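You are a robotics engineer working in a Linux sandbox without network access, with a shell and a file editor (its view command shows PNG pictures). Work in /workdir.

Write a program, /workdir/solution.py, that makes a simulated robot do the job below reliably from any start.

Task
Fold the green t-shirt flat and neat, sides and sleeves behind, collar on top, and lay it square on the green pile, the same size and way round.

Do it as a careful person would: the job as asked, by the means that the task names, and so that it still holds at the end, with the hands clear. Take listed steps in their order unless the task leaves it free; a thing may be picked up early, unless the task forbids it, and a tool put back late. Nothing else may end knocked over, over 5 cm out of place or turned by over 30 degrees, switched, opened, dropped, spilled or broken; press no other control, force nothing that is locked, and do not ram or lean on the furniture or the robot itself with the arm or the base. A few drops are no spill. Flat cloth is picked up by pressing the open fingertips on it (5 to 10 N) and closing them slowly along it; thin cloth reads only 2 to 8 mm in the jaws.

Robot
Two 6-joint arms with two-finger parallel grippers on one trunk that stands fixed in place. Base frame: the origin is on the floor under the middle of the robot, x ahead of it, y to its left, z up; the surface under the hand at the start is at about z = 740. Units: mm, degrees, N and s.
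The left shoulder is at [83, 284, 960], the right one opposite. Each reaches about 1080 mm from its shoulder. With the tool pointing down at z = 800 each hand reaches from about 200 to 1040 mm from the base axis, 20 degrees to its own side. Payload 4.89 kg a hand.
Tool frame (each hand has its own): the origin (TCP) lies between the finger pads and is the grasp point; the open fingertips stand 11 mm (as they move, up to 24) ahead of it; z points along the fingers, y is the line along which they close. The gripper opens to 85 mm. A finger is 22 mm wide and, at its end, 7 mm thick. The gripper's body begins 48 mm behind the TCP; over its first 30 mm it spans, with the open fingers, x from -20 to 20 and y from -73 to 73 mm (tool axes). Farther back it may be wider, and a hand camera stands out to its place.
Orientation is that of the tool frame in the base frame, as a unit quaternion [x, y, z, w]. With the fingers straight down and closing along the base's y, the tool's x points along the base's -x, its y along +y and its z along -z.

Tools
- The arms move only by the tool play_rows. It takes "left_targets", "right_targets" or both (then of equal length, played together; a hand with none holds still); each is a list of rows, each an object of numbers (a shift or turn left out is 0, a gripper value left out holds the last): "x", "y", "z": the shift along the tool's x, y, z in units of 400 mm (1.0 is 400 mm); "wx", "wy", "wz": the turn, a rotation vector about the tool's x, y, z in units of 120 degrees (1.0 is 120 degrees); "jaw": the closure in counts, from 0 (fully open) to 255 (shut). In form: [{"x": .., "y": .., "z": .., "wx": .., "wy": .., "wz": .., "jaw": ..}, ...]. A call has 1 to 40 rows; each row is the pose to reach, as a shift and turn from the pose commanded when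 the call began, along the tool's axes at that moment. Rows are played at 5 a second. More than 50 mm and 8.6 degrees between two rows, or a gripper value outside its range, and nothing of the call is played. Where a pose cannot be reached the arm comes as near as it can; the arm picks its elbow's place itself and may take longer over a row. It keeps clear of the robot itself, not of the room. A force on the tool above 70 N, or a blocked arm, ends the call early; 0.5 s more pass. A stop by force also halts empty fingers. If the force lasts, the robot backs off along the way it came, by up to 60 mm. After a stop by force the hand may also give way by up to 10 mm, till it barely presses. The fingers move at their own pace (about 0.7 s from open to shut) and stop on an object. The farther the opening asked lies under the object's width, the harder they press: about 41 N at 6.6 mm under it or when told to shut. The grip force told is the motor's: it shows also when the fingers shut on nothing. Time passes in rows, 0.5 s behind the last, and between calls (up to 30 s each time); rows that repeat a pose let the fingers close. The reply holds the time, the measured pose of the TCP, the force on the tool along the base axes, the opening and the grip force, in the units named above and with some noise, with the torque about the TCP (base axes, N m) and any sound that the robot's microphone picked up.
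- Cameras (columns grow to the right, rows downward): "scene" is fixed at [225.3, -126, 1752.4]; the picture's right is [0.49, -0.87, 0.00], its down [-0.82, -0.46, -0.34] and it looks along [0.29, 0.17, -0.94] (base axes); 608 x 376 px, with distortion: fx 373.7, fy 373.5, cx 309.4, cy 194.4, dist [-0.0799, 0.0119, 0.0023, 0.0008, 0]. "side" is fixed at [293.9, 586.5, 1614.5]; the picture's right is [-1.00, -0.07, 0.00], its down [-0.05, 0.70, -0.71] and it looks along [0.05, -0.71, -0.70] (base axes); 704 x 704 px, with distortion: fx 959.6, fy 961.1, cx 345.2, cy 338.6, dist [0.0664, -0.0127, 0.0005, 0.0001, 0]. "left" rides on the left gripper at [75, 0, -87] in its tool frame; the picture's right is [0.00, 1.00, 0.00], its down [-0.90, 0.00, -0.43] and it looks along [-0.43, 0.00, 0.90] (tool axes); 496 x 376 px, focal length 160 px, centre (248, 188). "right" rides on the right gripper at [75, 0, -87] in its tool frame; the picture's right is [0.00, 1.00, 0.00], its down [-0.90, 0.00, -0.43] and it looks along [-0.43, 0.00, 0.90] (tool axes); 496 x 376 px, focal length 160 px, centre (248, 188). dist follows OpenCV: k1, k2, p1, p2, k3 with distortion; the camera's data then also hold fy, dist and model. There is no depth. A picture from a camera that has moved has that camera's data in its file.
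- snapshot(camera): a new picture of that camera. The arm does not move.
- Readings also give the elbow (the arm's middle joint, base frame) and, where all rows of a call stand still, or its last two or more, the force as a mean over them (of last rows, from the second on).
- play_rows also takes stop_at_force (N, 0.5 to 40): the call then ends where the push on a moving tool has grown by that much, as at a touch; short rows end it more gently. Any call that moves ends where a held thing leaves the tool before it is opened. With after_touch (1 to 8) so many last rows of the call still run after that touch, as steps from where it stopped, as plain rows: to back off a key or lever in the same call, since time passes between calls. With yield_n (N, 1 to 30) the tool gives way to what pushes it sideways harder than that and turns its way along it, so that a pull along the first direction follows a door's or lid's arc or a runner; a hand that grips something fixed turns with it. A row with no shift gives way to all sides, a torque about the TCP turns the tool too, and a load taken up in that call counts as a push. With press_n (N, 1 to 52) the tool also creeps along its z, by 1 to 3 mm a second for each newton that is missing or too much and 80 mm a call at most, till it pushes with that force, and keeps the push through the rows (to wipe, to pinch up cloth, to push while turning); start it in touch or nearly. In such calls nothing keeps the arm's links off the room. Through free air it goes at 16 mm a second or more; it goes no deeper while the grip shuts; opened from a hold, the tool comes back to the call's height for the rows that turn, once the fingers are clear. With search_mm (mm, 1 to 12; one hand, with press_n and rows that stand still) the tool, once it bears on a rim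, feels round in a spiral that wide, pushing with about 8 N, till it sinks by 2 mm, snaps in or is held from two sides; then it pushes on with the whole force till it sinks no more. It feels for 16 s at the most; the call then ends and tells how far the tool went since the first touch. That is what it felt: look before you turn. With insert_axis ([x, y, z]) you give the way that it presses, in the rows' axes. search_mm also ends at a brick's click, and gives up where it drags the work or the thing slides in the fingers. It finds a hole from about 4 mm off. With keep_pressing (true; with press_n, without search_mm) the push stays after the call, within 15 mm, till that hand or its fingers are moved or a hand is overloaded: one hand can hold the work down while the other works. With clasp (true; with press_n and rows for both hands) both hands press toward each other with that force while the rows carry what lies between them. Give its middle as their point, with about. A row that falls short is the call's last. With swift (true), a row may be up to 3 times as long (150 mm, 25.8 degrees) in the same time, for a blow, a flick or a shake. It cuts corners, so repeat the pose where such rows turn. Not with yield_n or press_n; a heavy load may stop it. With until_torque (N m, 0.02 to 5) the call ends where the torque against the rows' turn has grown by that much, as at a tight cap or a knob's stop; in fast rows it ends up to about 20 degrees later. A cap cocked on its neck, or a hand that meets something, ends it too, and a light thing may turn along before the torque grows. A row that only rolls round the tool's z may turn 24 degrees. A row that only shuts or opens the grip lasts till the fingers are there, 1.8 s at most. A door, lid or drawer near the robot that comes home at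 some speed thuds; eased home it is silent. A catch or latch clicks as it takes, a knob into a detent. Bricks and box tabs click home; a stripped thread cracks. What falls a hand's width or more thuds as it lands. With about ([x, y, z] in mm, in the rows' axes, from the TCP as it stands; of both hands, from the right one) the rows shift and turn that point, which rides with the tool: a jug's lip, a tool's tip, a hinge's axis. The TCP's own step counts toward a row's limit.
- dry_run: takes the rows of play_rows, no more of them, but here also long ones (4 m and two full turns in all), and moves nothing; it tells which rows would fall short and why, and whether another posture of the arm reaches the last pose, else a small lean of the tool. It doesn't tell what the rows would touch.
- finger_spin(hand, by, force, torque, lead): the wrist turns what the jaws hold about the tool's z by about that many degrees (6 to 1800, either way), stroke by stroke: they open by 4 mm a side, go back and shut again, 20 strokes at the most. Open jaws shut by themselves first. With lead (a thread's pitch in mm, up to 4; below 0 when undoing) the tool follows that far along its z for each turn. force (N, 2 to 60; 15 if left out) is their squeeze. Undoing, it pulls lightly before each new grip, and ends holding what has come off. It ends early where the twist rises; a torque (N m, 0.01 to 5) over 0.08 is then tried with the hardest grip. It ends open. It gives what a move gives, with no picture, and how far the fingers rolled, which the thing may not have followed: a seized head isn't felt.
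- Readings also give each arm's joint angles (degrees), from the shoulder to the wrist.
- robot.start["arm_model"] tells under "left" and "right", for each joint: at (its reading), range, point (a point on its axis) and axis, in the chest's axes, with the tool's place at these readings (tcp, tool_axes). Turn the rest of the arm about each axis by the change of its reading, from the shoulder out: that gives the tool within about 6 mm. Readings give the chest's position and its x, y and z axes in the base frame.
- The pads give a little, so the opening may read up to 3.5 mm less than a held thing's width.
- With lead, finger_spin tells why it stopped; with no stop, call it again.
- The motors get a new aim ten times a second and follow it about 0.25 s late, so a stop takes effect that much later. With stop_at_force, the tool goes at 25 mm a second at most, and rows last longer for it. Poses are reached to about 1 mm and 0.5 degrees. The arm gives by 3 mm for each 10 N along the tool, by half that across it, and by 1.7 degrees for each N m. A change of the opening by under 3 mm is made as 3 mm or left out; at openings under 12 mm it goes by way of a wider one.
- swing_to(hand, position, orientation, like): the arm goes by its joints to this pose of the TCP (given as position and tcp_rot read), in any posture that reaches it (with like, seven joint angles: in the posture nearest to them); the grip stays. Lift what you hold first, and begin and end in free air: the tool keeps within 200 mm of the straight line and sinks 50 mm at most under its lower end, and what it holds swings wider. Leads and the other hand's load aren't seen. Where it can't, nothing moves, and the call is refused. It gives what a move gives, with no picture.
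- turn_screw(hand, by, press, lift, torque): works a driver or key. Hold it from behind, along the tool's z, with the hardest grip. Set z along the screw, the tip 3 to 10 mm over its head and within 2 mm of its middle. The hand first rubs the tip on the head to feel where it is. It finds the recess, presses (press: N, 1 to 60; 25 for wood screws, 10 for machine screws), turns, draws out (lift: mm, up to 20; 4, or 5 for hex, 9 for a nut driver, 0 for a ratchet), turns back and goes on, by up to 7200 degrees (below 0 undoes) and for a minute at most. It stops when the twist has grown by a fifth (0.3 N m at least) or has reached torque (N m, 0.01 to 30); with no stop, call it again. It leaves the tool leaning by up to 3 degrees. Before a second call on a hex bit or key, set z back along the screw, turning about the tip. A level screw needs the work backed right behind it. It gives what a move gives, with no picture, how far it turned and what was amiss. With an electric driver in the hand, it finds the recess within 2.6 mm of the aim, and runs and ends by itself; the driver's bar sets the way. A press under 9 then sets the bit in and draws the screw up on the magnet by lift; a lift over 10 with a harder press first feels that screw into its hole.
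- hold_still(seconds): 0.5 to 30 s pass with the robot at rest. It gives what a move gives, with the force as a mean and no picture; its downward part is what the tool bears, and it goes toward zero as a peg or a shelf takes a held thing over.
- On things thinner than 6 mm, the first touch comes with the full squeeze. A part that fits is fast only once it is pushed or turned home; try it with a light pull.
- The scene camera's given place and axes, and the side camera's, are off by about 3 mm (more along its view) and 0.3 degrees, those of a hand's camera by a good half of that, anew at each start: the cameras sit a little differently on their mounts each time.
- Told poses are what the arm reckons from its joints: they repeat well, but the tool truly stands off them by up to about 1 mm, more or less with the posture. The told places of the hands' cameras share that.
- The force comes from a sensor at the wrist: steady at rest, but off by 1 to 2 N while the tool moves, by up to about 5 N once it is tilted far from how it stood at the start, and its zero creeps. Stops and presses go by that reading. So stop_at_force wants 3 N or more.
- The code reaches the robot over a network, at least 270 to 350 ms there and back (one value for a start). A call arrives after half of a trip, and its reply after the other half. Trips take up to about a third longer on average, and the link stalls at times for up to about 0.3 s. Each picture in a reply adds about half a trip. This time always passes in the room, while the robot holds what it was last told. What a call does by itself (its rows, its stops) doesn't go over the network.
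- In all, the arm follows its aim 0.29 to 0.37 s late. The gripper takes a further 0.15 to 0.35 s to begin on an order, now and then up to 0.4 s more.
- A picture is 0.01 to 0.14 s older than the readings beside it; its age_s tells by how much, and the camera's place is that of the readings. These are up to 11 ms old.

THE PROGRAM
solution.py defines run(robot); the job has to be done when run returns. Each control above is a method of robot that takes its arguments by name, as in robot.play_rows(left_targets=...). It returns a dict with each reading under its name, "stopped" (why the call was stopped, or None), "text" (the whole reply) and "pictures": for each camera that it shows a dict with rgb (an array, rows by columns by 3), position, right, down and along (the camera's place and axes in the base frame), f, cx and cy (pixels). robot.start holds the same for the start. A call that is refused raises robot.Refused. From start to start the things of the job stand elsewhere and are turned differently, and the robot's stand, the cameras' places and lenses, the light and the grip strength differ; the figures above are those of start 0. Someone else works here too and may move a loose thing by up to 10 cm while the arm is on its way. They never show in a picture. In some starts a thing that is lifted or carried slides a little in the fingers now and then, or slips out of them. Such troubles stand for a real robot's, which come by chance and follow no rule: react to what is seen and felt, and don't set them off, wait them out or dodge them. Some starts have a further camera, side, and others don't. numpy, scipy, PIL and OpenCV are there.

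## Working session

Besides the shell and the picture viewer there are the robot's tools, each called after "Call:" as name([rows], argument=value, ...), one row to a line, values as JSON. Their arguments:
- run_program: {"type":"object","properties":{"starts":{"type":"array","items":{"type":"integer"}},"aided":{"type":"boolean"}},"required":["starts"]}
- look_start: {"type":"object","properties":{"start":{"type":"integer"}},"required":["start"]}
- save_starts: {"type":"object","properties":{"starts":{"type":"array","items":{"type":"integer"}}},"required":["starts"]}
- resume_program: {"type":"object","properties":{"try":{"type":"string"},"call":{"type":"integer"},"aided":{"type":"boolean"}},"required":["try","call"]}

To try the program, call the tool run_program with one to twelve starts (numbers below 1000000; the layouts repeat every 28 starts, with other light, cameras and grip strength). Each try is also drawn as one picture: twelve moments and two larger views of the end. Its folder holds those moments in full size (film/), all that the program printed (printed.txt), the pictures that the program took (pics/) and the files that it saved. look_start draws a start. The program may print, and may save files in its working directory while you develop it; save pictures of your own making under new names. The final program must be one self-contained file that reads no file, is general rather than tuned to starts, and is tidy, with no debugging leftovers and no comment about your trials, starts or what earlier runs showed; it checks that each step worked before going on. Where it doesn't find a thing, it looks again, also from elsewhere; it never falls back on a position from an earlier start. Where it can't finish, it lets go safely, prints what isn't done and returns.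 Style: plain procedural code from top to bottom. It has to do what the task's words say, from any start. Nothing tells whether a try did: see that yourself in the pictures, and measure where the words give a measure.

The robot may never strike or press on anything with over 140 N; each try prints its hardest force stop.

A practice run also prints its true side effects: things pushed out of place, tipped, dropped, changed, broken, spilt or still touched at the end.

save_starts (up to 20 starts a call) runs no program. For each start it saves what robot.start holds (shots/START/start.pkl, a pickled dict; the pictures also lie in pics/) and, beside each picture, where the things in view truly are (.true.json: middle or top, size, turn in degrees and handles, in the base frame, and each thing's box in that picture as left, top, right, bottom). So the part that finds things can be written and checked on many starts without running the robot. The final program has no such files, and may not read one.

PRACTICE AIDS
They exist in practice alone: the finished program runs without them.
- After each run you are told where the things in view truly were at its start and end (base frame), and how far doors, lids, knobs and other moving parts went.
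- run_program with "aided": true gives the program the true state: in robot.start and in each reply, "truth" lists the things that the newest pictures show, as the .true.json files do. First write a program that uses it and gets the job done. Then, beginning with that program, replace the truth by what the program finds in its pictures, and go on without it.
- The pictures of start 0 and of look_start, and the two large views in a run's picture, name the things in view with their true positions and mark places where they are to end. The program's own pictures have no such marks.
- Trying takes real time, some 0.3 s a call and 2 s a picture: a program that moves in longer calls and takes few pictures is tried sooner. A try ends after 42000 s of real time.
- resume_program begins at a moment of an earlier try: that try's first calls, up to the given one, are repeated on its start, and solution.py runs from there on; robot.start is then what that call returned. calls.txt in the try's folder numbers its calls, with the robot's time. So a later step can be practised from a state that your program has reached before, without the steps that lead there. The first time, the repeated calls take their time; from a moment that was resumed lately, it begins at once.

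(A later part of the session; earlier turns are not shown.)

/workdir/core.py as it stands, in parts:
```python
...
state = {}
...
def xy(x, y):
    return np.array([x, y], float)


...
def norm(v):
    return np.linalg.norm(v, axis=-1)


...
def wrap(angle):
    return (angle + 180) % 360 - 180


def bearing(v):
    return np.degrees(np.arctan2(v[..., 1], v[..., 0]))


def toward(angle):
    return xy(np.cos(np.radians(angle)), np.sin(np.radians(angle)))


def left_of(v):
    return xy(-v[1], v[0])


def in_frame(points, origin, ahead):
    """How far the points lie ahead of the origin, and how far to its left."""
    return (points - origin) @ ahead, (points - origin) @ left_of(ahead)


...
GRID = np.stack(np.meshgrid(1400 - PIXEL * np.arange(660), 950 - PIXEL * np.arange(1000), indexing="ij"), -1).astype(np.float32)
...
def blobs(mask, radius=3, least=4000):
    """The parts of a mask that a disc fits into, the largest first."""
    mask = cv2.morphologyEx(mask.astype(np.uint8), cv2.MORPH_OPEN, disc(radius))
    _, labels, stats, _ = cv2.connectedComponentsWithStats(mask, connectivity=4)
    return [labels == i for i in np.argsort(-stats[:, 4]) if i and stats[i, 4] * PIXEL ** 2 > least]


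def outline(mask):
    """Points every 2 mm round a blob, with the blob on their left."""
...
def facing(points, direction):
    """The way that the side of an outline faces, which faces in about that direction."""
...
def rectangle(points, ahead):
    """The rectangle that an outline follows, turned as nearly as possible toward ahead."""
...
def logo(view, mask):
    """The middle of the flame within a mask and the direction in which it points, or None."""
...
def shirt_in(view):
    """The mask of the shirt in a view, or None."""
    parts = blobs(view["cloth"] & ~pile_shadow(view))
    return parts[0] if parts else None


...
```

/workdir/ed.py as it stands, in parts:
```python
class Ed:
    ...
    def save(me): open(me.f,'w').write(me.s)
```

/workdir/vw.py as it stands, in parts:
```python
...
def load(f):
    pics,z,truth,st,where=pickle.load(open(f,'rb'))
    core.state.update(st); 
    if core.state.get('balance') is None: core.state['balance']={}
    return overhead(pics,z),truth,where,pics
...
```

View /workdir/pics/rv0.png

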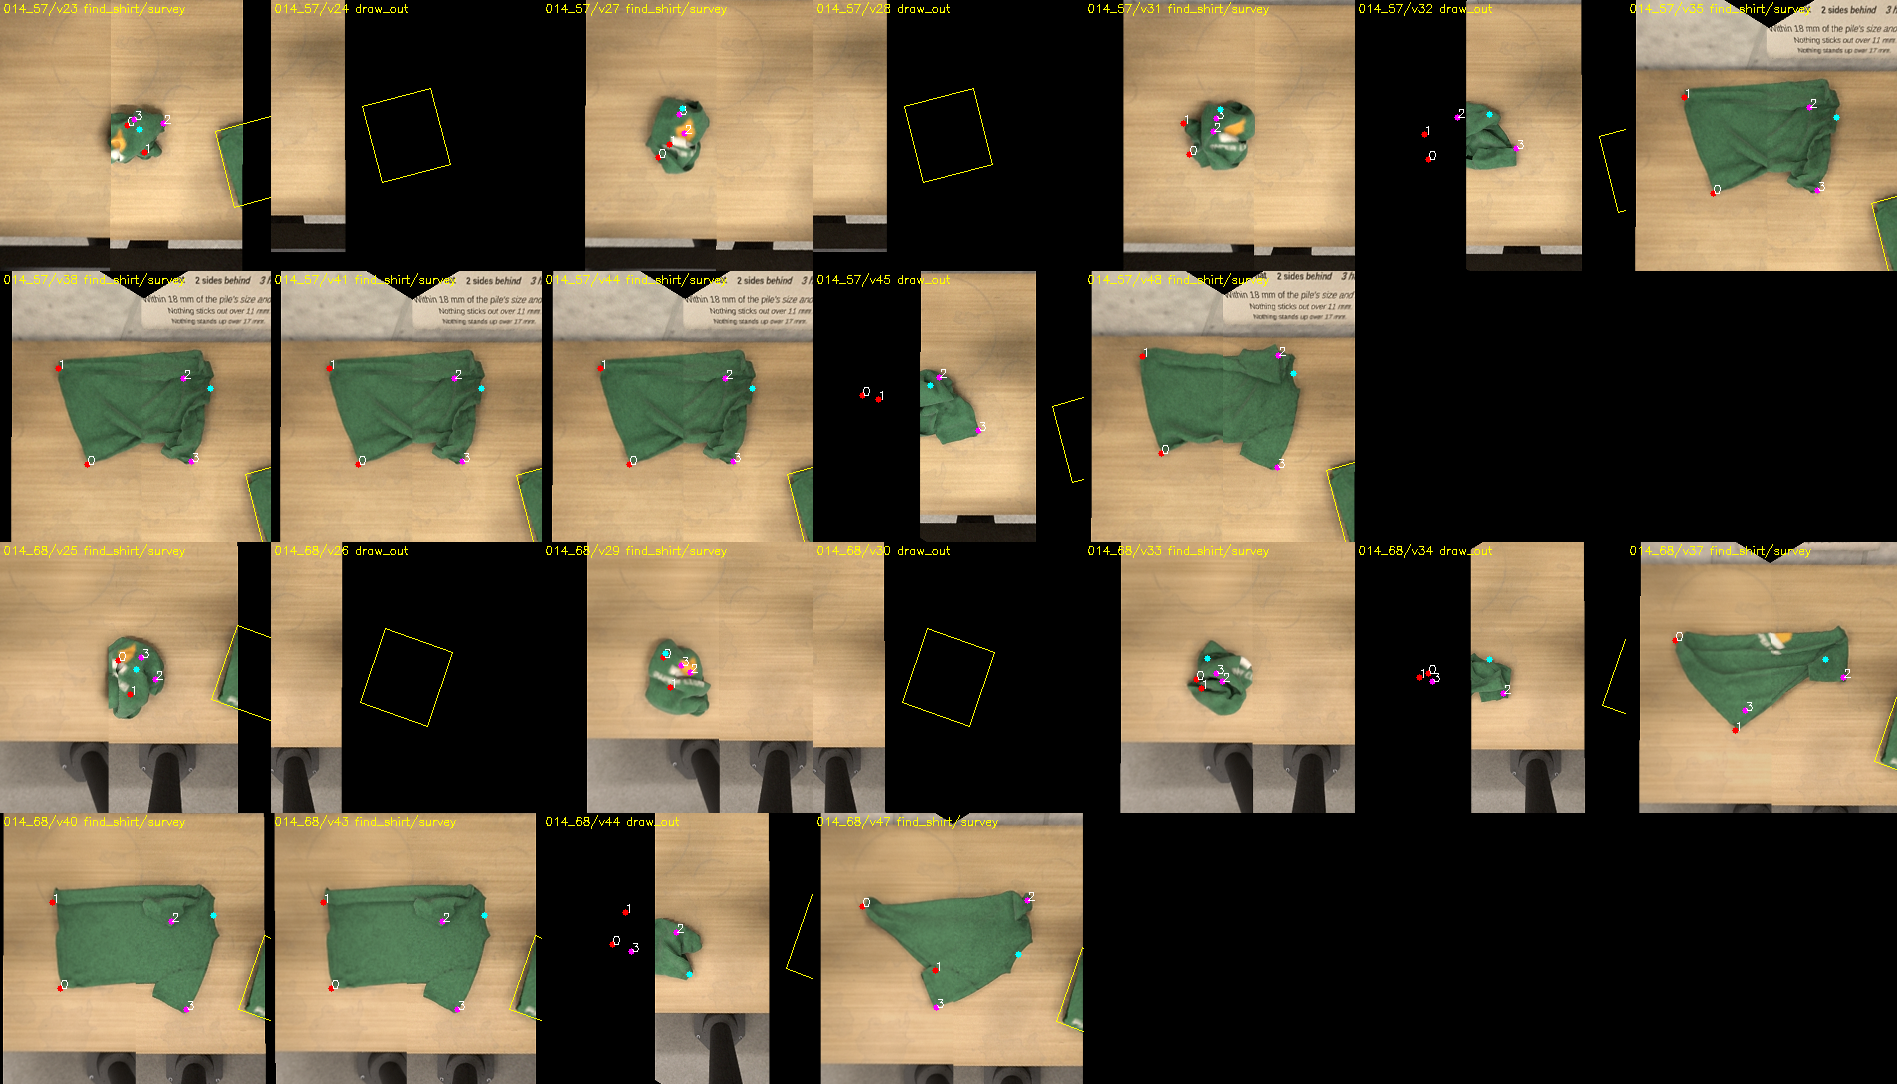

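View /workdir/pics/rv1.png

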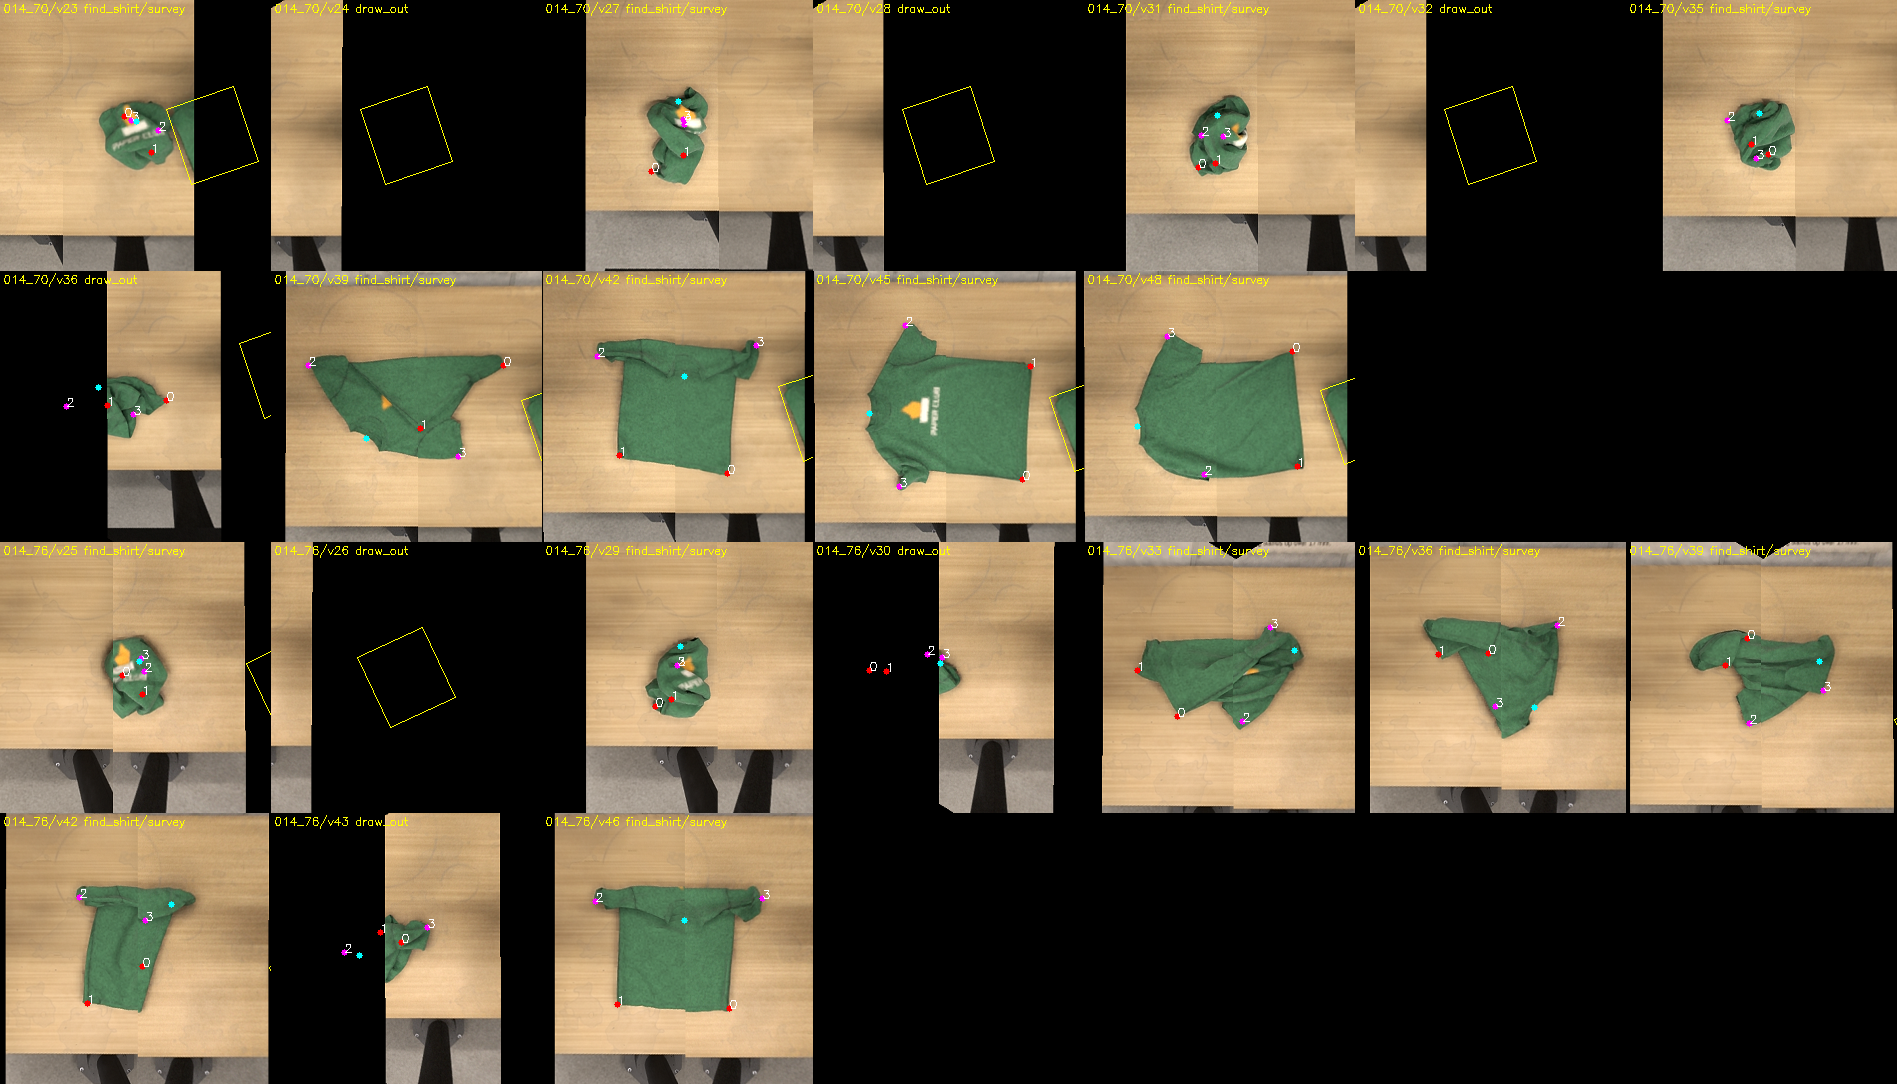

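View /workdir/pics/rv2.png

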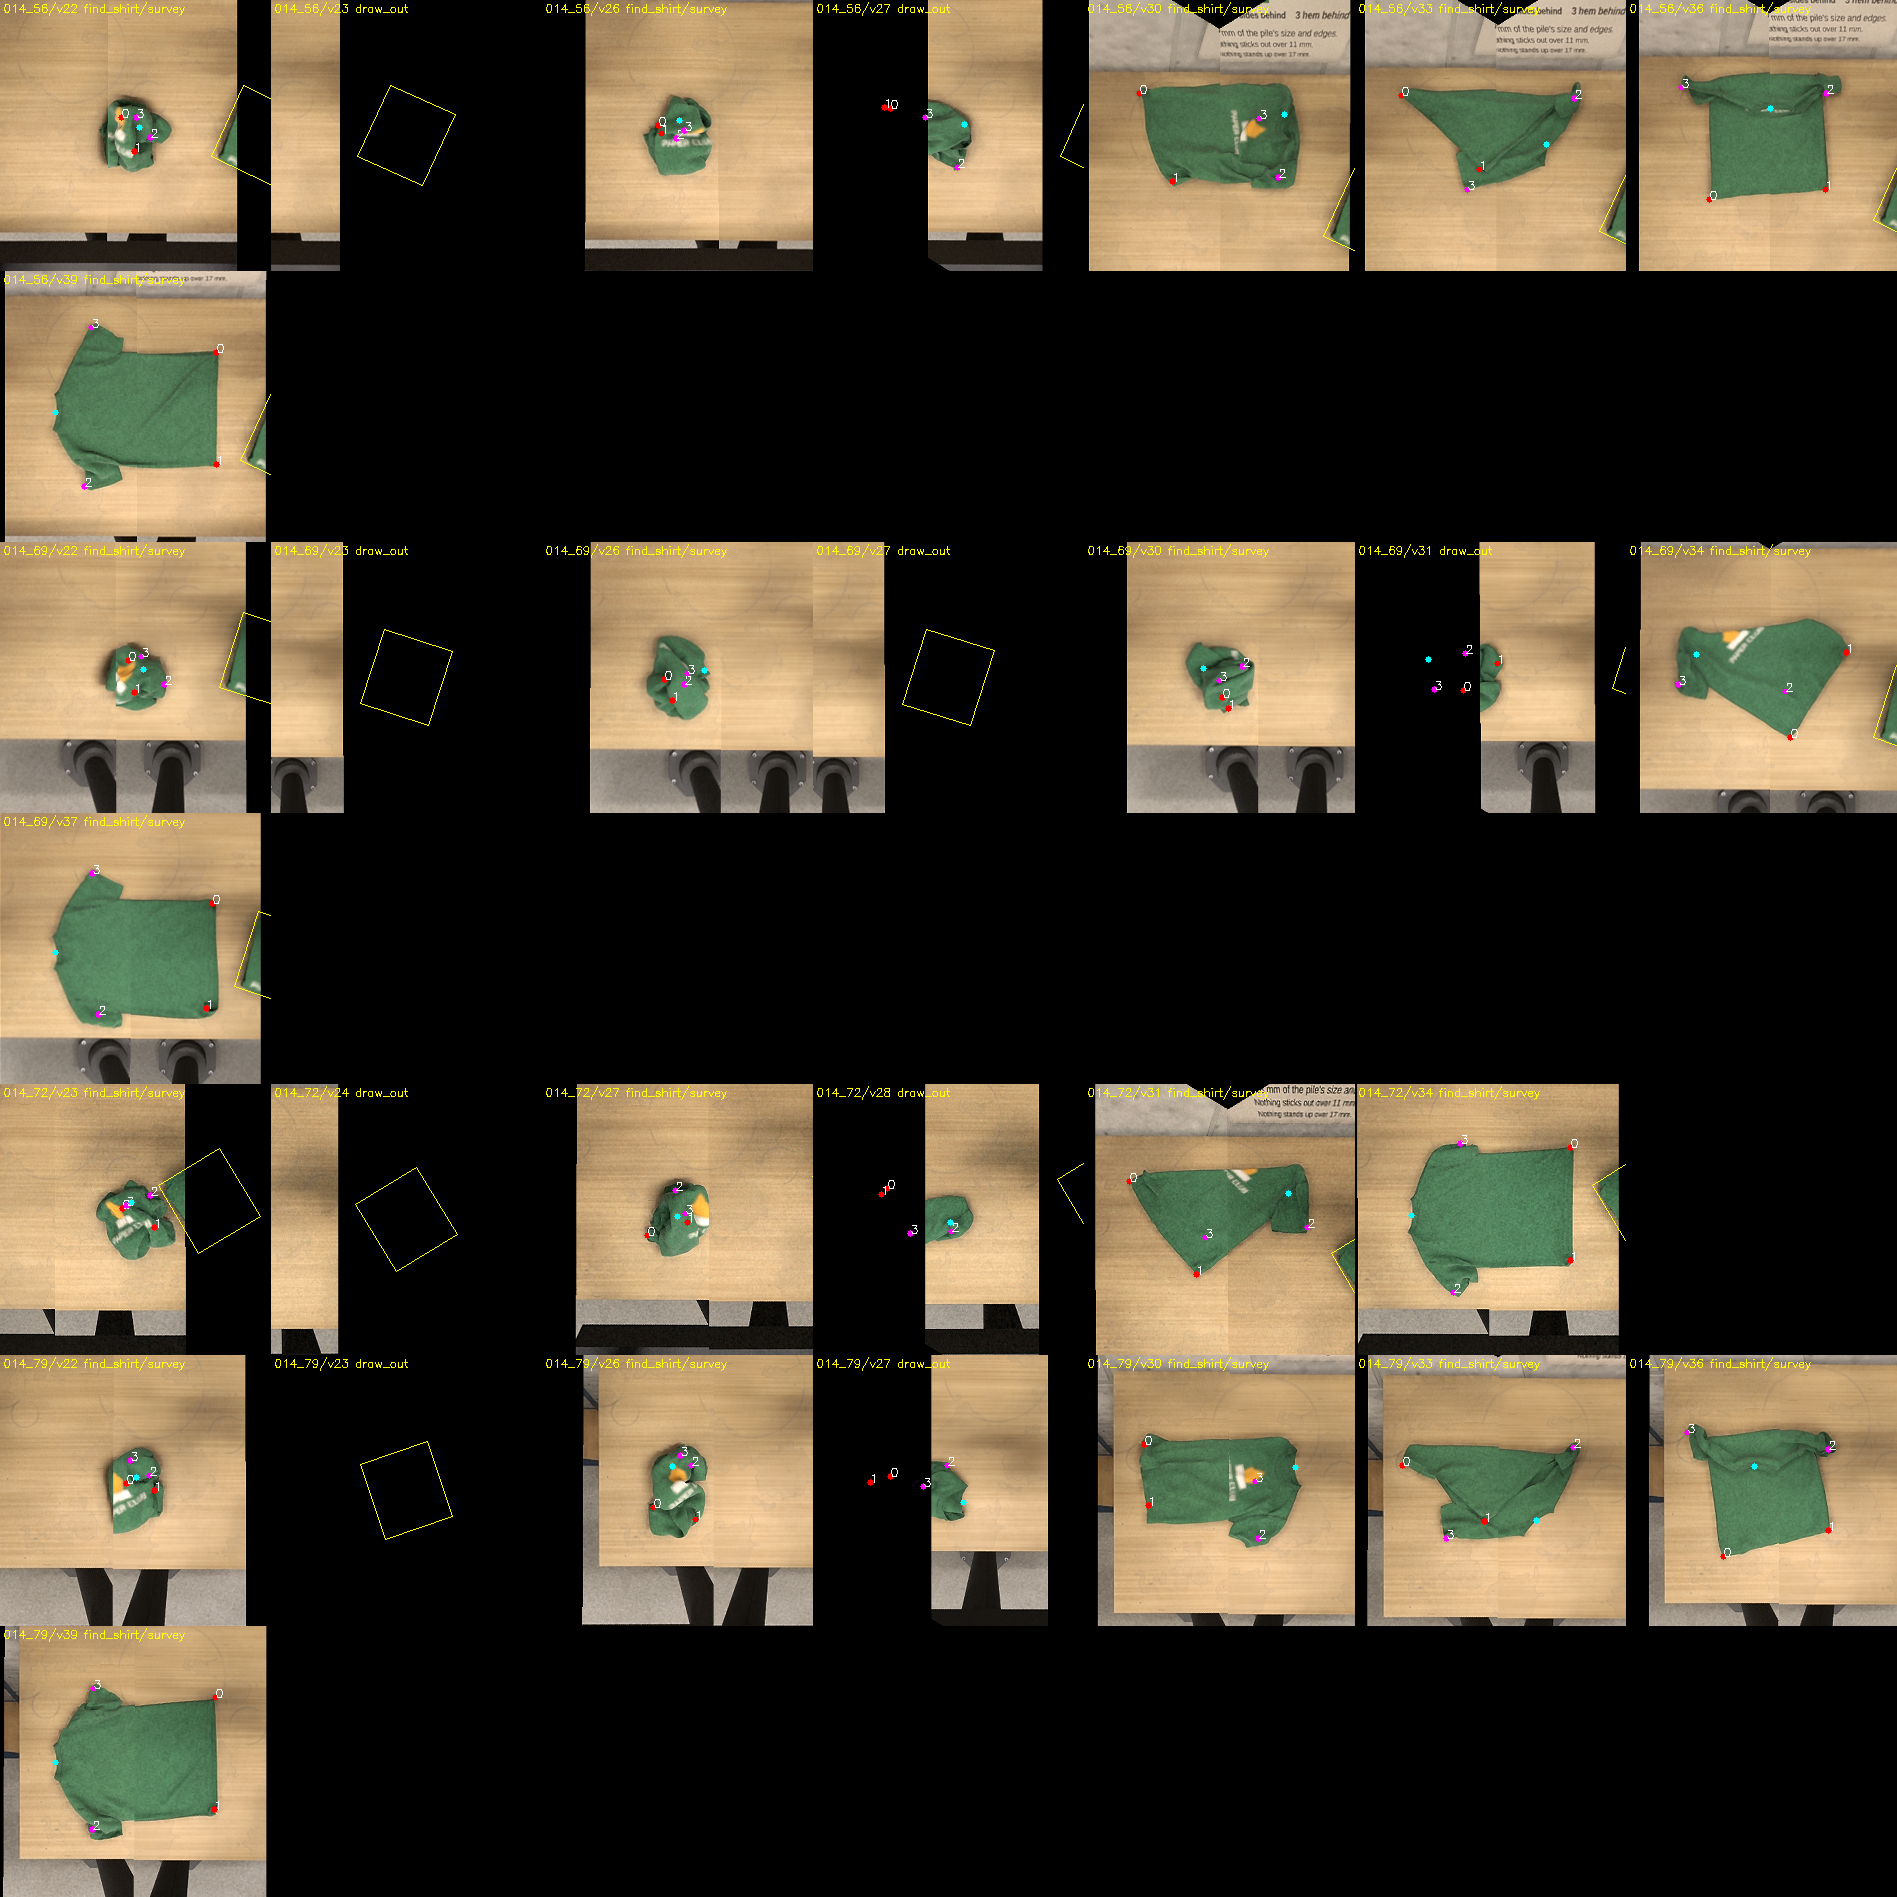

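```bash
cd /workdir; cat > e11.py <<'E'
import re,sys,glob,numpy as np
for f in sorted(sum([glob.glob(f'runs/{r}_start*/log.txt') for r in sys.argv[1:]],[])):
    out=[];last=None;L=open(f).read().split('\n')
    for n,l in enumerate(L):
        if l.startswith('    steps'):
            st=eval(re.search(r'\[.*?\]',l).group(0)); out.append('| '+('READY' if 'origin' in l else ''))
        m=re.match(r'#\d+ \S+ (\S+) t=\S+ l (\[.*?\]) F.*? o(\S+) r (\[.*?\]) F.*? o(\S+)',l)
        if m:
            w=m.group(1)
            if w.endswith('hang_and_lay') :
                a,b=np.array(eval(m.group(2))),np.array(eval(m.group(4)))
                out.append('%s %.0f(%s,%s)'%({'dr':'tip','la':w.split('/')[0][7:]}[w[:2]],np.linalg.norm(a-b),m.group(3),m.group(5)))
            if w=='draw_out/set_down/let_go': out.append('short')
            if w=='take_back/travel': out.append('\n      BACK')
        if 'plan room -999' in l: out.append('noplan')
    print(f[5:].split('/')[0],*out)
E
python e11.py 012 013 014; grep -n "steps \['tip', 'tip', 'tip'\]" -A6 runs/014_start57/log.txt | cut -c1-220;  grep -n "steps \['tip', 'tip', 'tip', 'apex'\]" -A16 runs/014_start68/log.txt | cut -c1-220
```

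```text
012_start36 |  tip 501(2.4,3.6) |  hem 336(2.8,3.2) | READY
012_start39 |  tip 482(2.6,3.5) |  hem 331(3.2,3.5) | READY
012_start41 |  tip 507(2.5,2.9) |  apex 408(3.6,2.5) |  hem 309(2.2,1.4) | READY
012_start42 |  tip 507(2.3,3.6) |  hem 337(2.3,2.0) |  hem 346(2.3,3.2) | READY
012_start43 |  tip 501(2.4,3.6) |  hem 352(1.9,2.9) |  hem 339(1.9,2.9) | READY
012_start44 |  tip 458(2.2,4.1) |  hem 329(3.3,2.2) | READY
012_start45 |  tip 517(2.5,2.9) |  |  tip 481(3.6,3.2) |  apex 432(2.9,3.2) |  hem 344(2.9,3.2) | 
012_start47 |  tip 493(2.4,4.4) |  hem 345(2.8,2.8) | READY
012_start48 |  tip 495(2.4,4.4) |  hem 330(2.9,2.9) | READY
012_start51 |  tip 490(2.4,3.7) |  hem 339(2.4,2.4) | READY
012_start59 |  tip 510(2.3,3.6) |  hem 345(2.9,2.3) | READY
012_start62 |  tip 483(2.2,3.0) |  noplan noplan noplan noplan |  tip 487(3.0,3.7) |  hem 343(3.0,2.2) | READY
013_start37 |  tip 493(2.2,3.3) |  apex 410(3.7,3.0) |  hem 355(1.9,1.9) | READY
013_start38 |  tip 493(2.4,4.0) |  hem 347(3.6,2.0) | READY
013_start40 |  tip 467(2.4,3.7) |  hem 312(3.7,2.4) |  hem 331(2.4,2.7) | READY
013_start46 |  tip 491(2.4,4.0) |  hem 345(2.8,2.8) |  hem 352(2.8,3.2) | READY
013_start49 |  tip 454(2.4,4.3) |  hem 344(2.4,2.4) | READY
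013_start50 |  tip 497(2.4,3.1) |  hem 334(2.9,3.1) | READY
013_start52 |  tip 466(2.3,4.4) |  hem 350(2.7,2.3) | READY
013_start53 |  tip 493(2.4,4.3) |  hem 345(4.1,3.2) | READY
013_start54 |  tip 488(2.4,3.2) |  hem 335(3.5,3.2) | READY
013_start55 |  tip 459(2.0,4.0) |  hem 347(2.8,3.6) | READY
013_start58 |  tip 466(2.3,4.6) |  hem 338(2.7,2.7) |  hem 340(3.4,3.4) | READY
013_start60 |  tip 480(2.4,6.4) |  hem 345(2.0,2.4) | READY
014_start56 |  tip 494(2.8,4.0) |  hem 339(2.8,3.2) | READY 
      BACK |  short |  tip 426(2.0,4.4) |  apex 540(2.0,4.0) |  apex 484(2.4,3.6) |  hem 358(2.8,2.0) | READY
014_start57 |  tip 500(2.4,3.5) |  hem 345(2.4,2.9) | READY 
      BACK |  short |  short |  tip 417(3.5,4.0) |  noplan noplan noplan noplan |  noplan noplan noplan noplan |  noplan noplan noplan noplan |  tip 413(2.4,5.1) | 
014_start61 |  tip 455(2.4,2.4) |  hem 350(3.5,2.4) | READY 
      BACK |  short |  short |  short |  short |  short |  short |  short | 
014_start63 |  tip 500(2.4,4.4) |  hem 342(2.4,2.0) |  hem 350(2.4,2.8) | READY 
      BACK |  short |  short |  short |  short |  short |  short | 
014_start64 |  tip 457(2.4,3.9) |  hem 344(2.4,2.7) |  hem 344(3.3,2.7) | READY 
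      BACK |  short |  short |  short |  short |  short |  short | 
014_start67 |  tip 475(2.4,4.4) |  noplan hem 348(2.4,1.5) |  hem 355(3.3,2.4) | READY 
      BACK |  short |  short |  short |  short |  short |  short | 
014_start68 |  tip 468(2.5,3.2) |  hem 343(2.5,1.4) |  hem 347(2.2,2.5) | READY 
      BACK |  short |  short |  tip 485(4.3,2.9) |  apex 445(3.2,3.2) |  |  tip 464(4.0,6.5) | 
014_start69 |  tip 446(2.8,4.5) |  hem 346(3.5,2.5) | READY 
      BACK |  short |  short |  tip 460(4.5,3.5) |  hem 326(3.5,2.8) | READY
014_start70 |  tip 503(2.3,3.2) |  hem 322(2.9,3.2) | READY 
      BACK |  short |  short |  short |  tip 586(3.6,3.2) |  apex 487(2.9,3.2) |  hem 334(3.6,2.3) |  hem 344(2.0,2.9) | 
014_start72 |  tip 485(2.4,3.1) |  hem 335(3.1,3.1) | READY 
      BACK |  short |  tip 464(2.4,4.3) |  hem 349(2.4,2.9) | READY
014_start76 |  tip 451(2.9,5.2) |  hem 329(2.9,2.9) |  hem 341(3.6,3.2) | READY 
      BACK |  short |  tip 430(3.6,4.4) |  apex 421(2.3,2.9) |  apex 456(3.6,3.2) |  apex 368(3.6,3.2) |  tip 476(4.4,3.6) | 
014_start79 |  tip 472(2.4,5.6) |  hem 344(2.8,2.0) | READY 
      BACK |  short |  tip 435(4.8,3.2) |  apex 521(2.8,3.2) |  apex 434(4.4,6.8) |  hem 330(2.8,3.2) | READY
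212:    steps ['tip', 'tip', 'tip'] None
213-    plan room -999
214-    plan room -999
215-    plan room -999
216-    plan room -999
217-#176 [11081s] lay_by_hem/hang_and_lay/set_down/let_go t=426.0 l [554.0, 337.8, 1075.3] F[0.3, -0.4, -0.3] o32.3 r [554.5, -183.9, 1074.7] F[0.0, -0.1, 0.7] o32.0 gap 323
218-#177 [11088s] follow_pile/measure_pile/look_at_pile/travel t=429.0 l [470.4, 469.6, 1079.6] F[0.1, 1.2, -0.2] o32.3 r [497.4, -190.2, 1038.9] F[0.4, 0.1, 0.7] o32.0 gap 382
248:    steps ['tip', 'tip', 'tip', 'apex'] None
249-    plan room -109 
250-      left [(8, 0, 165), (19, 13, 161), (30, 13, 70), (3, 21, -14), (14, 13, -6), (18, 6, 7), (17, 6, 15), (18, 14, 20), (2, 13, 22), (26, 21, 22)] 
251-      right [(-73, 51, 10), (-20, 76, 17), (30, 61, -76), (-9, 76, 171), (1, 39, -163), (9, 0, -165), (9, 0, -165), (22, 0, -160), (31, 0, -157), (35, 0, -156)]
252-    plan room -109 
253-      left [(42, 0, -1), (126, 14, 1), (9, 7, -103), (3, 21, -165), (9, 14, -165), (9, 6, -165), (9, 6, -164), (18, 14, -159), (2, 13, -157), (26, 21, -157)] 
254-      right [(-73, 51, 10), (-20, 61, 17), (18, 61, -69), (-9, 76, 171), (12, 39, -163), (9, 0, -165), (9, 0, -165), (22, 0, -160), (31, 0, -157), (35, 0, -156)]
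255-    plan room -109 
256-      left [(42, 0, -1), (126, 14, 1), (22, 7, -97), (9, 30, -165), (9, 13, -165), (14, 6, -163), (9, 6, -164), (18, 14, -159), (2, 13, -157), (26, 21, -157)] 
257-      right [(-73, 51, 10), (-20, 61, 17), (4, 61, -63), (19, 61, -161), (8, 29, -154), (20, 0, -161), (9, 0, -165), (22, 0, -160), (31, 0, -157), (35, 0, -156)]
258-    plan room -109 
259-      left [(42, 0, -1), (126, 14, 1), (3, 0, -91), (9, 22, -165), (6, 6, -157), (3, 0, -158), (9, 6, -164), (18, 14, -159), (2, 13, -157), (26, 21, -157)] 
260-      right [(-73, 51, 10), (-20, 61, 17), (16, 75, -57), (8, 50, -147), (9, 21, -143), (42, 0, -153), (9, 0, -165), (22, 0, -160), (31, 0, -157), (35, 0, -156)]
261-#198 [12412s] lay_by_hem/hang_and_lay/pinch/travel t=507.3 l [703.9, 369.5, 821.7] F[0.5, -0.6, -0.5] o46.1 r [836.0, 305.8, 820.2] F[1.0, -0.1, 2.1] o45.4 gap 32
262-#200 [12420s] lay_by_hem/hang_and_lay/pinch t=509.9 l [703.8, 369.8, 801.8] F[1.6, -0.6, -0.8] o46.1 r [846.1, 313.2, 807.5] F[1.3, -0.2, 2.0] o45.4 gap 21
263-    ! ['right hand out of reach, approached as far as the arm can: row 2 (row 2: joint 3 at its end (1 is at the shoulder); short by 10.0 mm and 0.0 degrees)'] [[0.997, -0.082, 0.001, 0.0], [-0.375, 0.817, 0.184, 0.3
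264-#201 [12425s] lay_by_hem/hang_and_lay/pinch t=511.6 l [702.5, 364.7, 799.6] F[0.6, -0.2, -1.2] o25.9 r [849.0, 310.6, 806.7] F[1.0, -0.3, 2.1] o25.2 gap 19
```

```bash
cd /workdir; cat > e12.py <<'E'
# where the neck lies: in the strip, in the packet, on the pile
import glob,pickle,sys,re,numpy as np
from vw import *
R=[]
for f in sorted(sum([glob.glob(f'runs/{r}_start*/log.txt') for r in sys.argv[1:]],[])):
  d=f[:-8]; log=open(f).read()
  parts=log.split('\nCYCLE ')[1:] or [log]
  for n,part in enumerate(parts):
    part=part.split('take_back')[0]
    W=[(f'{d}/{v}.pkl',w) for v,w in re.findall(r'view (v\d+) after call \d+ (\S+)',part)]
    st=[f for f,w in W if w.startswith('fold_sides')];pk=[f for f,w in W if w.startswith('fold_hem')]; ins=[f for f,w in W if w.startswith('inspect')]
    if not(st and pk and ins): continue
    T=lambda truth:[x for x in truth if x['name']=='green t-shirt'][0]
    view,truth,_,_=load(st[-1]); pts=outline(shirt_in(view)); r=rectangle(pts,xy(0,1)); t=T(truth)
    neck=np.array(t['neck'][:2]); su,sv=in_frame(neck,r['centre'],r['ahead']); sa=bearing(r['ahead'])
    view,truth,_,_=load(pk[-1]); pts=outline(shirt_in(view)); a=-facing(pts,xy(0,-1)); t=T(truth)
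    u,v=in_frame(pts,0,a); ac=v[u<u.min()+50]; o=a*np.median(u[u<u.min()+15])+left_of(a)*(ac.max()+ac.min())/2
    neck2=np.array(t['neck'][:2]); pu,pv=in_frame(neck2,o,a); hv=in_frame(np.array(t['own_corners'][:2])[:,:2].mean(0),o,a)[1]
    u,v=in_frame(pts,o,a); top=v[u>u.max()-90]; mid=v[(u>90)&(u<150)]
    ov=in_frame(o,r['centre'],r['ahead'])[1]
    view,truth,_,_=load(ins[-1]); start=re.search(r"^(\[\{'name': 'folded.*)$",log,re.M)
    if start: start=eval(start.group(1))[0]; c=np.array(start['centre'][:2]); pa=toward(start['yaw']+90)
    else: pa=state['pile']['ahead']; c=state['pile']['centre']+3*pa+3*left_of(pa)
    t=T(truth); fu,fv=in_frame(np.array(t['neck'][:2]),c,pa); fh=in_frame(np.array(t['own_corners'][:2])[:,:2].mean(0),c,pa)[1]
    part_=min(blobs(view['cloth'],3,25000),key=lambda p:norm(GRID[p].mean(0)-c)); m=logo(view,part_)
    tilt=wrap(bearing(m[1])-bearing(pa)) if m else np.nan; flv=in_frame(m[0],c,pa)[1] if m else np.nan
    row=[sv,sa-90,bearing(a)-sa,ov,pv,hv,top.min(),top.max(),mid.min(),mid.max(),fv,fh,flv,tilt,bearing(pa)]; R.append(row)
    print('%-14s%d strip neckv %4.0f dir %4.1f | fold-strip %4.1f origin v %3.0f neckv %4.0f hemv %4.0f top %4.0f %4.0f mid %4.0f %4.0f | final neck %4.0f hem %4.0f flame %4.0f tilt %4.0f pile %4.0f'%(d[5:],n,*row))
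R=np.array(R); np.set_printoptions(precision=1,suppress=True,linewidth=200); print(np.nanmean(R,0)); print(np.nanstd(R,0)); np.save('/tmp/R.npy',R)
E
python e12.py 012 013 014; grep -h -B0 "plan room" runs/01[234]_start*/log.txt | awk '{print $3}' | sort -n | uniq -c | head -40 | tr '\n' ';'
```

```text
012_start36   0 strip neckv    3 dir -4.5 | fold-strip  2.9 origin v  -6 neckv   -2 hemv    2 top -113  104 mid -114  108 | final neck  -27 hem  -33 flame  -17 tilt   -4 pile  -23
012_start39   0 strip neckv    7 dir -7.0 | fold-strip -1.5 origin v   3 neckv    6 hemv    4 top -119   89 mid -108  102 | final neck  -45 hem  -21 flame  -16 tilt  -11 pile  -15
012_start41   0 strip neckv    4 dir -3.4 | fold-strip -0.9 origin v  -3 neckv    8 hemv   16 top  -97   94 mid -100   97 | final neck  -14 hem  -30 flame   -6 tilt  -12 pile  -17
012_start42   0 strip neckv   -9 dir -2.0 | fold-strip -1.8 origin v  -3 neckv   -0 hemv    4 top  -99  101 mid -100  101 | final neck  -21 hem  -24 flame   -3 tilt  -42 pile   18
012_start43   0 strip neckv    2 dir -0.2 | fold-strip  4.5 origin v  -6 neckv  -12 hemv   -4 top -102   84 mid  -96   90 | final neck   -6 hem   -3 flame    0 tilt   -2 pile   15
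012_start44   0 strip neckv    8 dir -6.8 | fold-strip  3.5 origin v  -4 neckv   -3 hemv    4 top -107   95 mid -107   98 | final neck  -31 hem    6 flame  -23 tilt   -3 pile   31
012_start47   0 strip neckv   -6 dir -2.6 | fold-strip -0.2 origin v  -5 neckv   -2 hemv    6 top -102  100 mid -104  101 | final neck  -13 hem  -16 flame  -10 tilt   -3 pile   18
012_start48   0 strip neckv    7 dir -5.4 | fold-strip -0.3 origin v   3 neckv    1 hemv   -2 top -105   91 mid -106   93 | final neck   -4 hem  -32 flame   -1 tilt  -33 pile   25
012_start51   0 strip neckv   -7 dir  0.9 | fold-strip -3.4 origin v  -0 neckv    6 hemv   25 top  -95  108 mid -101  107 | final neck  -10 hem  -23 flame   -3 tilt   12 pile   19
012_start59   0 strip neckv    3 dir -1.7 | fold-strip -0.2 origin v  -2 neckv    5 hemv   12 top  -98   98 mid -100  101 | final neck   -1 hem  -22 flame   -7 tilt   20 pile   11
013_start37   0 strip neckv    8 dir -4.3 | fold-strip -0.5 origin v  -0 neckv    9 hemv   18 top  -86   87 mid  -90   90 | final neck  -10 hem  -42 flame    7 tilt   -6 pile   -3
013_start38   0 strip neckv    5 dir -5.9 | fold-strip  1.8 origin v  -1 neckv   -0 hemv    3 top -101   90 mid -102   93 | final neck   24 hem    0 flame    5 tilt    7 pile   28
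013_start40   0 strip neckv   -0 dir -3.6 | fold-strip -2.7 origin v  -1 neckv    9 hemv    6 top  -95   92 mid  -93   91 | final neck  -20 hem  -28 flame   -7 tilt  -28 pile  -19
013_start46   0 strip neckv    7 dir -2.8 | fold-strip -0.3 origin v  -1 neckv    6 hemv   -0 top  -99   91 mid  -96   90 | final neck  -24 hem   -3 flame  -14 tilt   -9 pile    8
013_start49   0 strip neckv    5 dir -5.4 | fold-strip -1.3 origin v  -0 neckv   10 hemv   25 top  -84   93 mid  -85   91 | final neck  -12 hem  -47 flame    6 tilt  -17 pile   -8
013_start52   0 strip neckv    2 dir -4.7 | fold-strip  0.7 origin v  -5 neckv    2 hemv   18 top  -87   91 mid  -89   91 | final neck    5 hem  -13 flame   -1 tilt   -3 pile   17
013_start53   0 strip neckv    4 dir -4.3 | fold-strip  0.1 origin v  -3 neckv    6 hemv   24 top  -87   89 mid  -87   90 | final neck   -6 hem   -5 flame   -4 tilt   -3 pile    6
013_start54   0 strip neckv   -3 dir -4.8 | fold-strip  0.1 origin v  -2 neckv   -2 hemv    6 top  -93   83 mid  -88   84 | final neck    9 hem  -31 flame   13 tilt   -6 pile    6
013_start55   0 strip neckv   -4 dir -1.6 | fold-strip -1.4 origin v  -0 neckv    1 hemv   30 top  -86   95 mid  -93   95 | final neck  -41 hem   -8 flame   -2 tilt   -8 pile   -6
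013_start58   0 strip neckv    6 dir -2.6 | fold-strip  0.0 origin v  -1 neckv    5 hemv   23 top  -88   88 mid  -89   88 | final neck    9 hem  -19 flame    1 tilt   -3 pile  -15
014_start56   0 strip neckv   11 dir -3.3 | fold-strip  1.8 origin v  -9 neckv   13 hemv    8 top  -95   96 mid  -95   97 | final neck  -32 hem  -34 flame  -24 tilt   -9 pile  -24
014_start56   1 strip neckv    2 dir -0.3 | fold-strip -0.4 origin v   1 neckv    2 hemv   10 top  -97   92 mid  -96   94 | final neck    1 hem  -25 flame    7 tilt   -5 pile  -24
014_start57   0 strip neckv   10 dir -7.9 | fold-strip -0.7 origin v  -2 neckv   12 hemv    7 top  -99   96 mid  -99   96 | final neck  -41 hem  -26 flame  -11 tilt  -15 pile   15
014_start61   0 strip neckv    4 dir -5.6 | fold-strip  0.1 origin v   2 neckv    1 hemv   -1 top -107   89 mid -107   92 | final neck  -29 hem   -3 flame  -21 tilt   -3 pile    1
014_start63   0 strip neckv   10 dir -3.1 | fold-strip  1.2 origin v  -2 neckv    5 hemv   15 top -100   92 mid  -98   93 | final neck  -10 hem  -18 flame   -9 tilt   -3 pile  -17
014_start64   0 strip neckv    6 dir -5.0 | fold-strip  0.4 origin v  -2 neckv    5 hemv    7 top  -90   87 mid  -90   87 | final neck  -19 hem  -33 flame  -10 tilt   -4 pile  -23
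014_start67   0 strip neckv    3 dir -5.8 | fold-strip  4.3 origin v  -3 neckv  -15 hemv  -14 top -101   80 mid  -98   80 | final neck  -20 hem  -11 flame  -15 tilt   -6 pile  -15
014_start68   0 strip neckv    4 dir -6.3 | fold-strip -1.7 origin v  -3 neckv   12 hemv   15 top  -95  103 mid  -99  103 | final neck  -15 hem  -30 flame   -8 tilt   -7 pile  -19
014_start69   0 strip neckv    5 dir -3.3 | fold-strip -0.6 origin v  -1 neckv    8 hemv   10 top  -93   95 mid  -94   95 | final neck  -23 hem  -17 flame  -17 tilt   -9 pile  -17
014_start69   1 strip neckv   -4 dir -3.6 | fold-strip  1.6 origin v  -2 neckv   -8 hemv    7 top -102   82 mid  -93   87 | final neck   -1 hem   -1 flame   -7 tilt   -4 pile  -17
014_start70   0 strip neckv   12 dir -5.3 | fold-strip  1.7 origin v  -2 neckv    3 hemv    9 top  -95   82 mid  -93   86 | final neck  -30 hem  -10 flame  -20 tilt   -6 pile   18
014_start72   0 strip neckv    6 dir -5.8 | fold-strip -1.3 origin v  -5 neckv   16 hemv   10 top  -99   99 mid  -96   99 | final neck  -24 hem  -23 flame   -5 tilt   -9 pile   31
014_start72   1 strip neckv   -5 dir  4.1 | fold-strip -4.2 origin v   2 neckv    9 hemv   21 top  -80  100 mid  -88   99 | final neck   14 hem   -9 flame   14 tilt   -5 pile   31
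014_start76   0 strip neckv    4 dir -5.7 | fold-strip -0.9 origin v  -1 neckv    6 hemv   -2 top -103   95 mid -102   96 | final neck  -24 hem  -19 flame  -20 tilt  -13 pile   25
014_start79   0 strip neckv   12 dir -6.7 | fold-strip  1.2 origin v   1 neckv    4 hemv   -2 top -106   86 mid -102   86 | final neck   15 hem  -21 flame   10 tilt   -1 pile   19
014_start79   1 strip neckv    5 dir -1.5 | fold-strip -0.4 origin v  -2 neckv    6 hemv   -1 top -108   91 mid -104   95 | final neck    5 hem  -24 flame   -2 tilt    0 pile   19
[  3.5  -3.8   0.   -1.7   3.7   8.9 -97.6  92.6 -97.3  94.1 -13.  -19.3  -6.1  -7.    2.8]
[ 5.3  2.4  1.9  2.6  6.5  9.7  8.2  6.4  6.8  6.2 16.6 12.3 10.  10.8 18.7]
     17 -999;      4 -109;      2 -55;      3 -32;      1 -30;      1 -29;      2 -24;      3 -18;      3 -6;      2 -5;      1 -4;      2 -3;      1 -2;      1 -1;    423 ;      2 -0;      1 0;      1 1;      3 3;      3 4;      1 5;      8 6;      2 8;      1 11;      1 12;      1 13;      1 14;      2 15;      2 16;     16 17;     47 18;     33 19;     35 20;     21 21;     21 22;     22 23;     14 24;     10 25;      8 26;      5 27;
```

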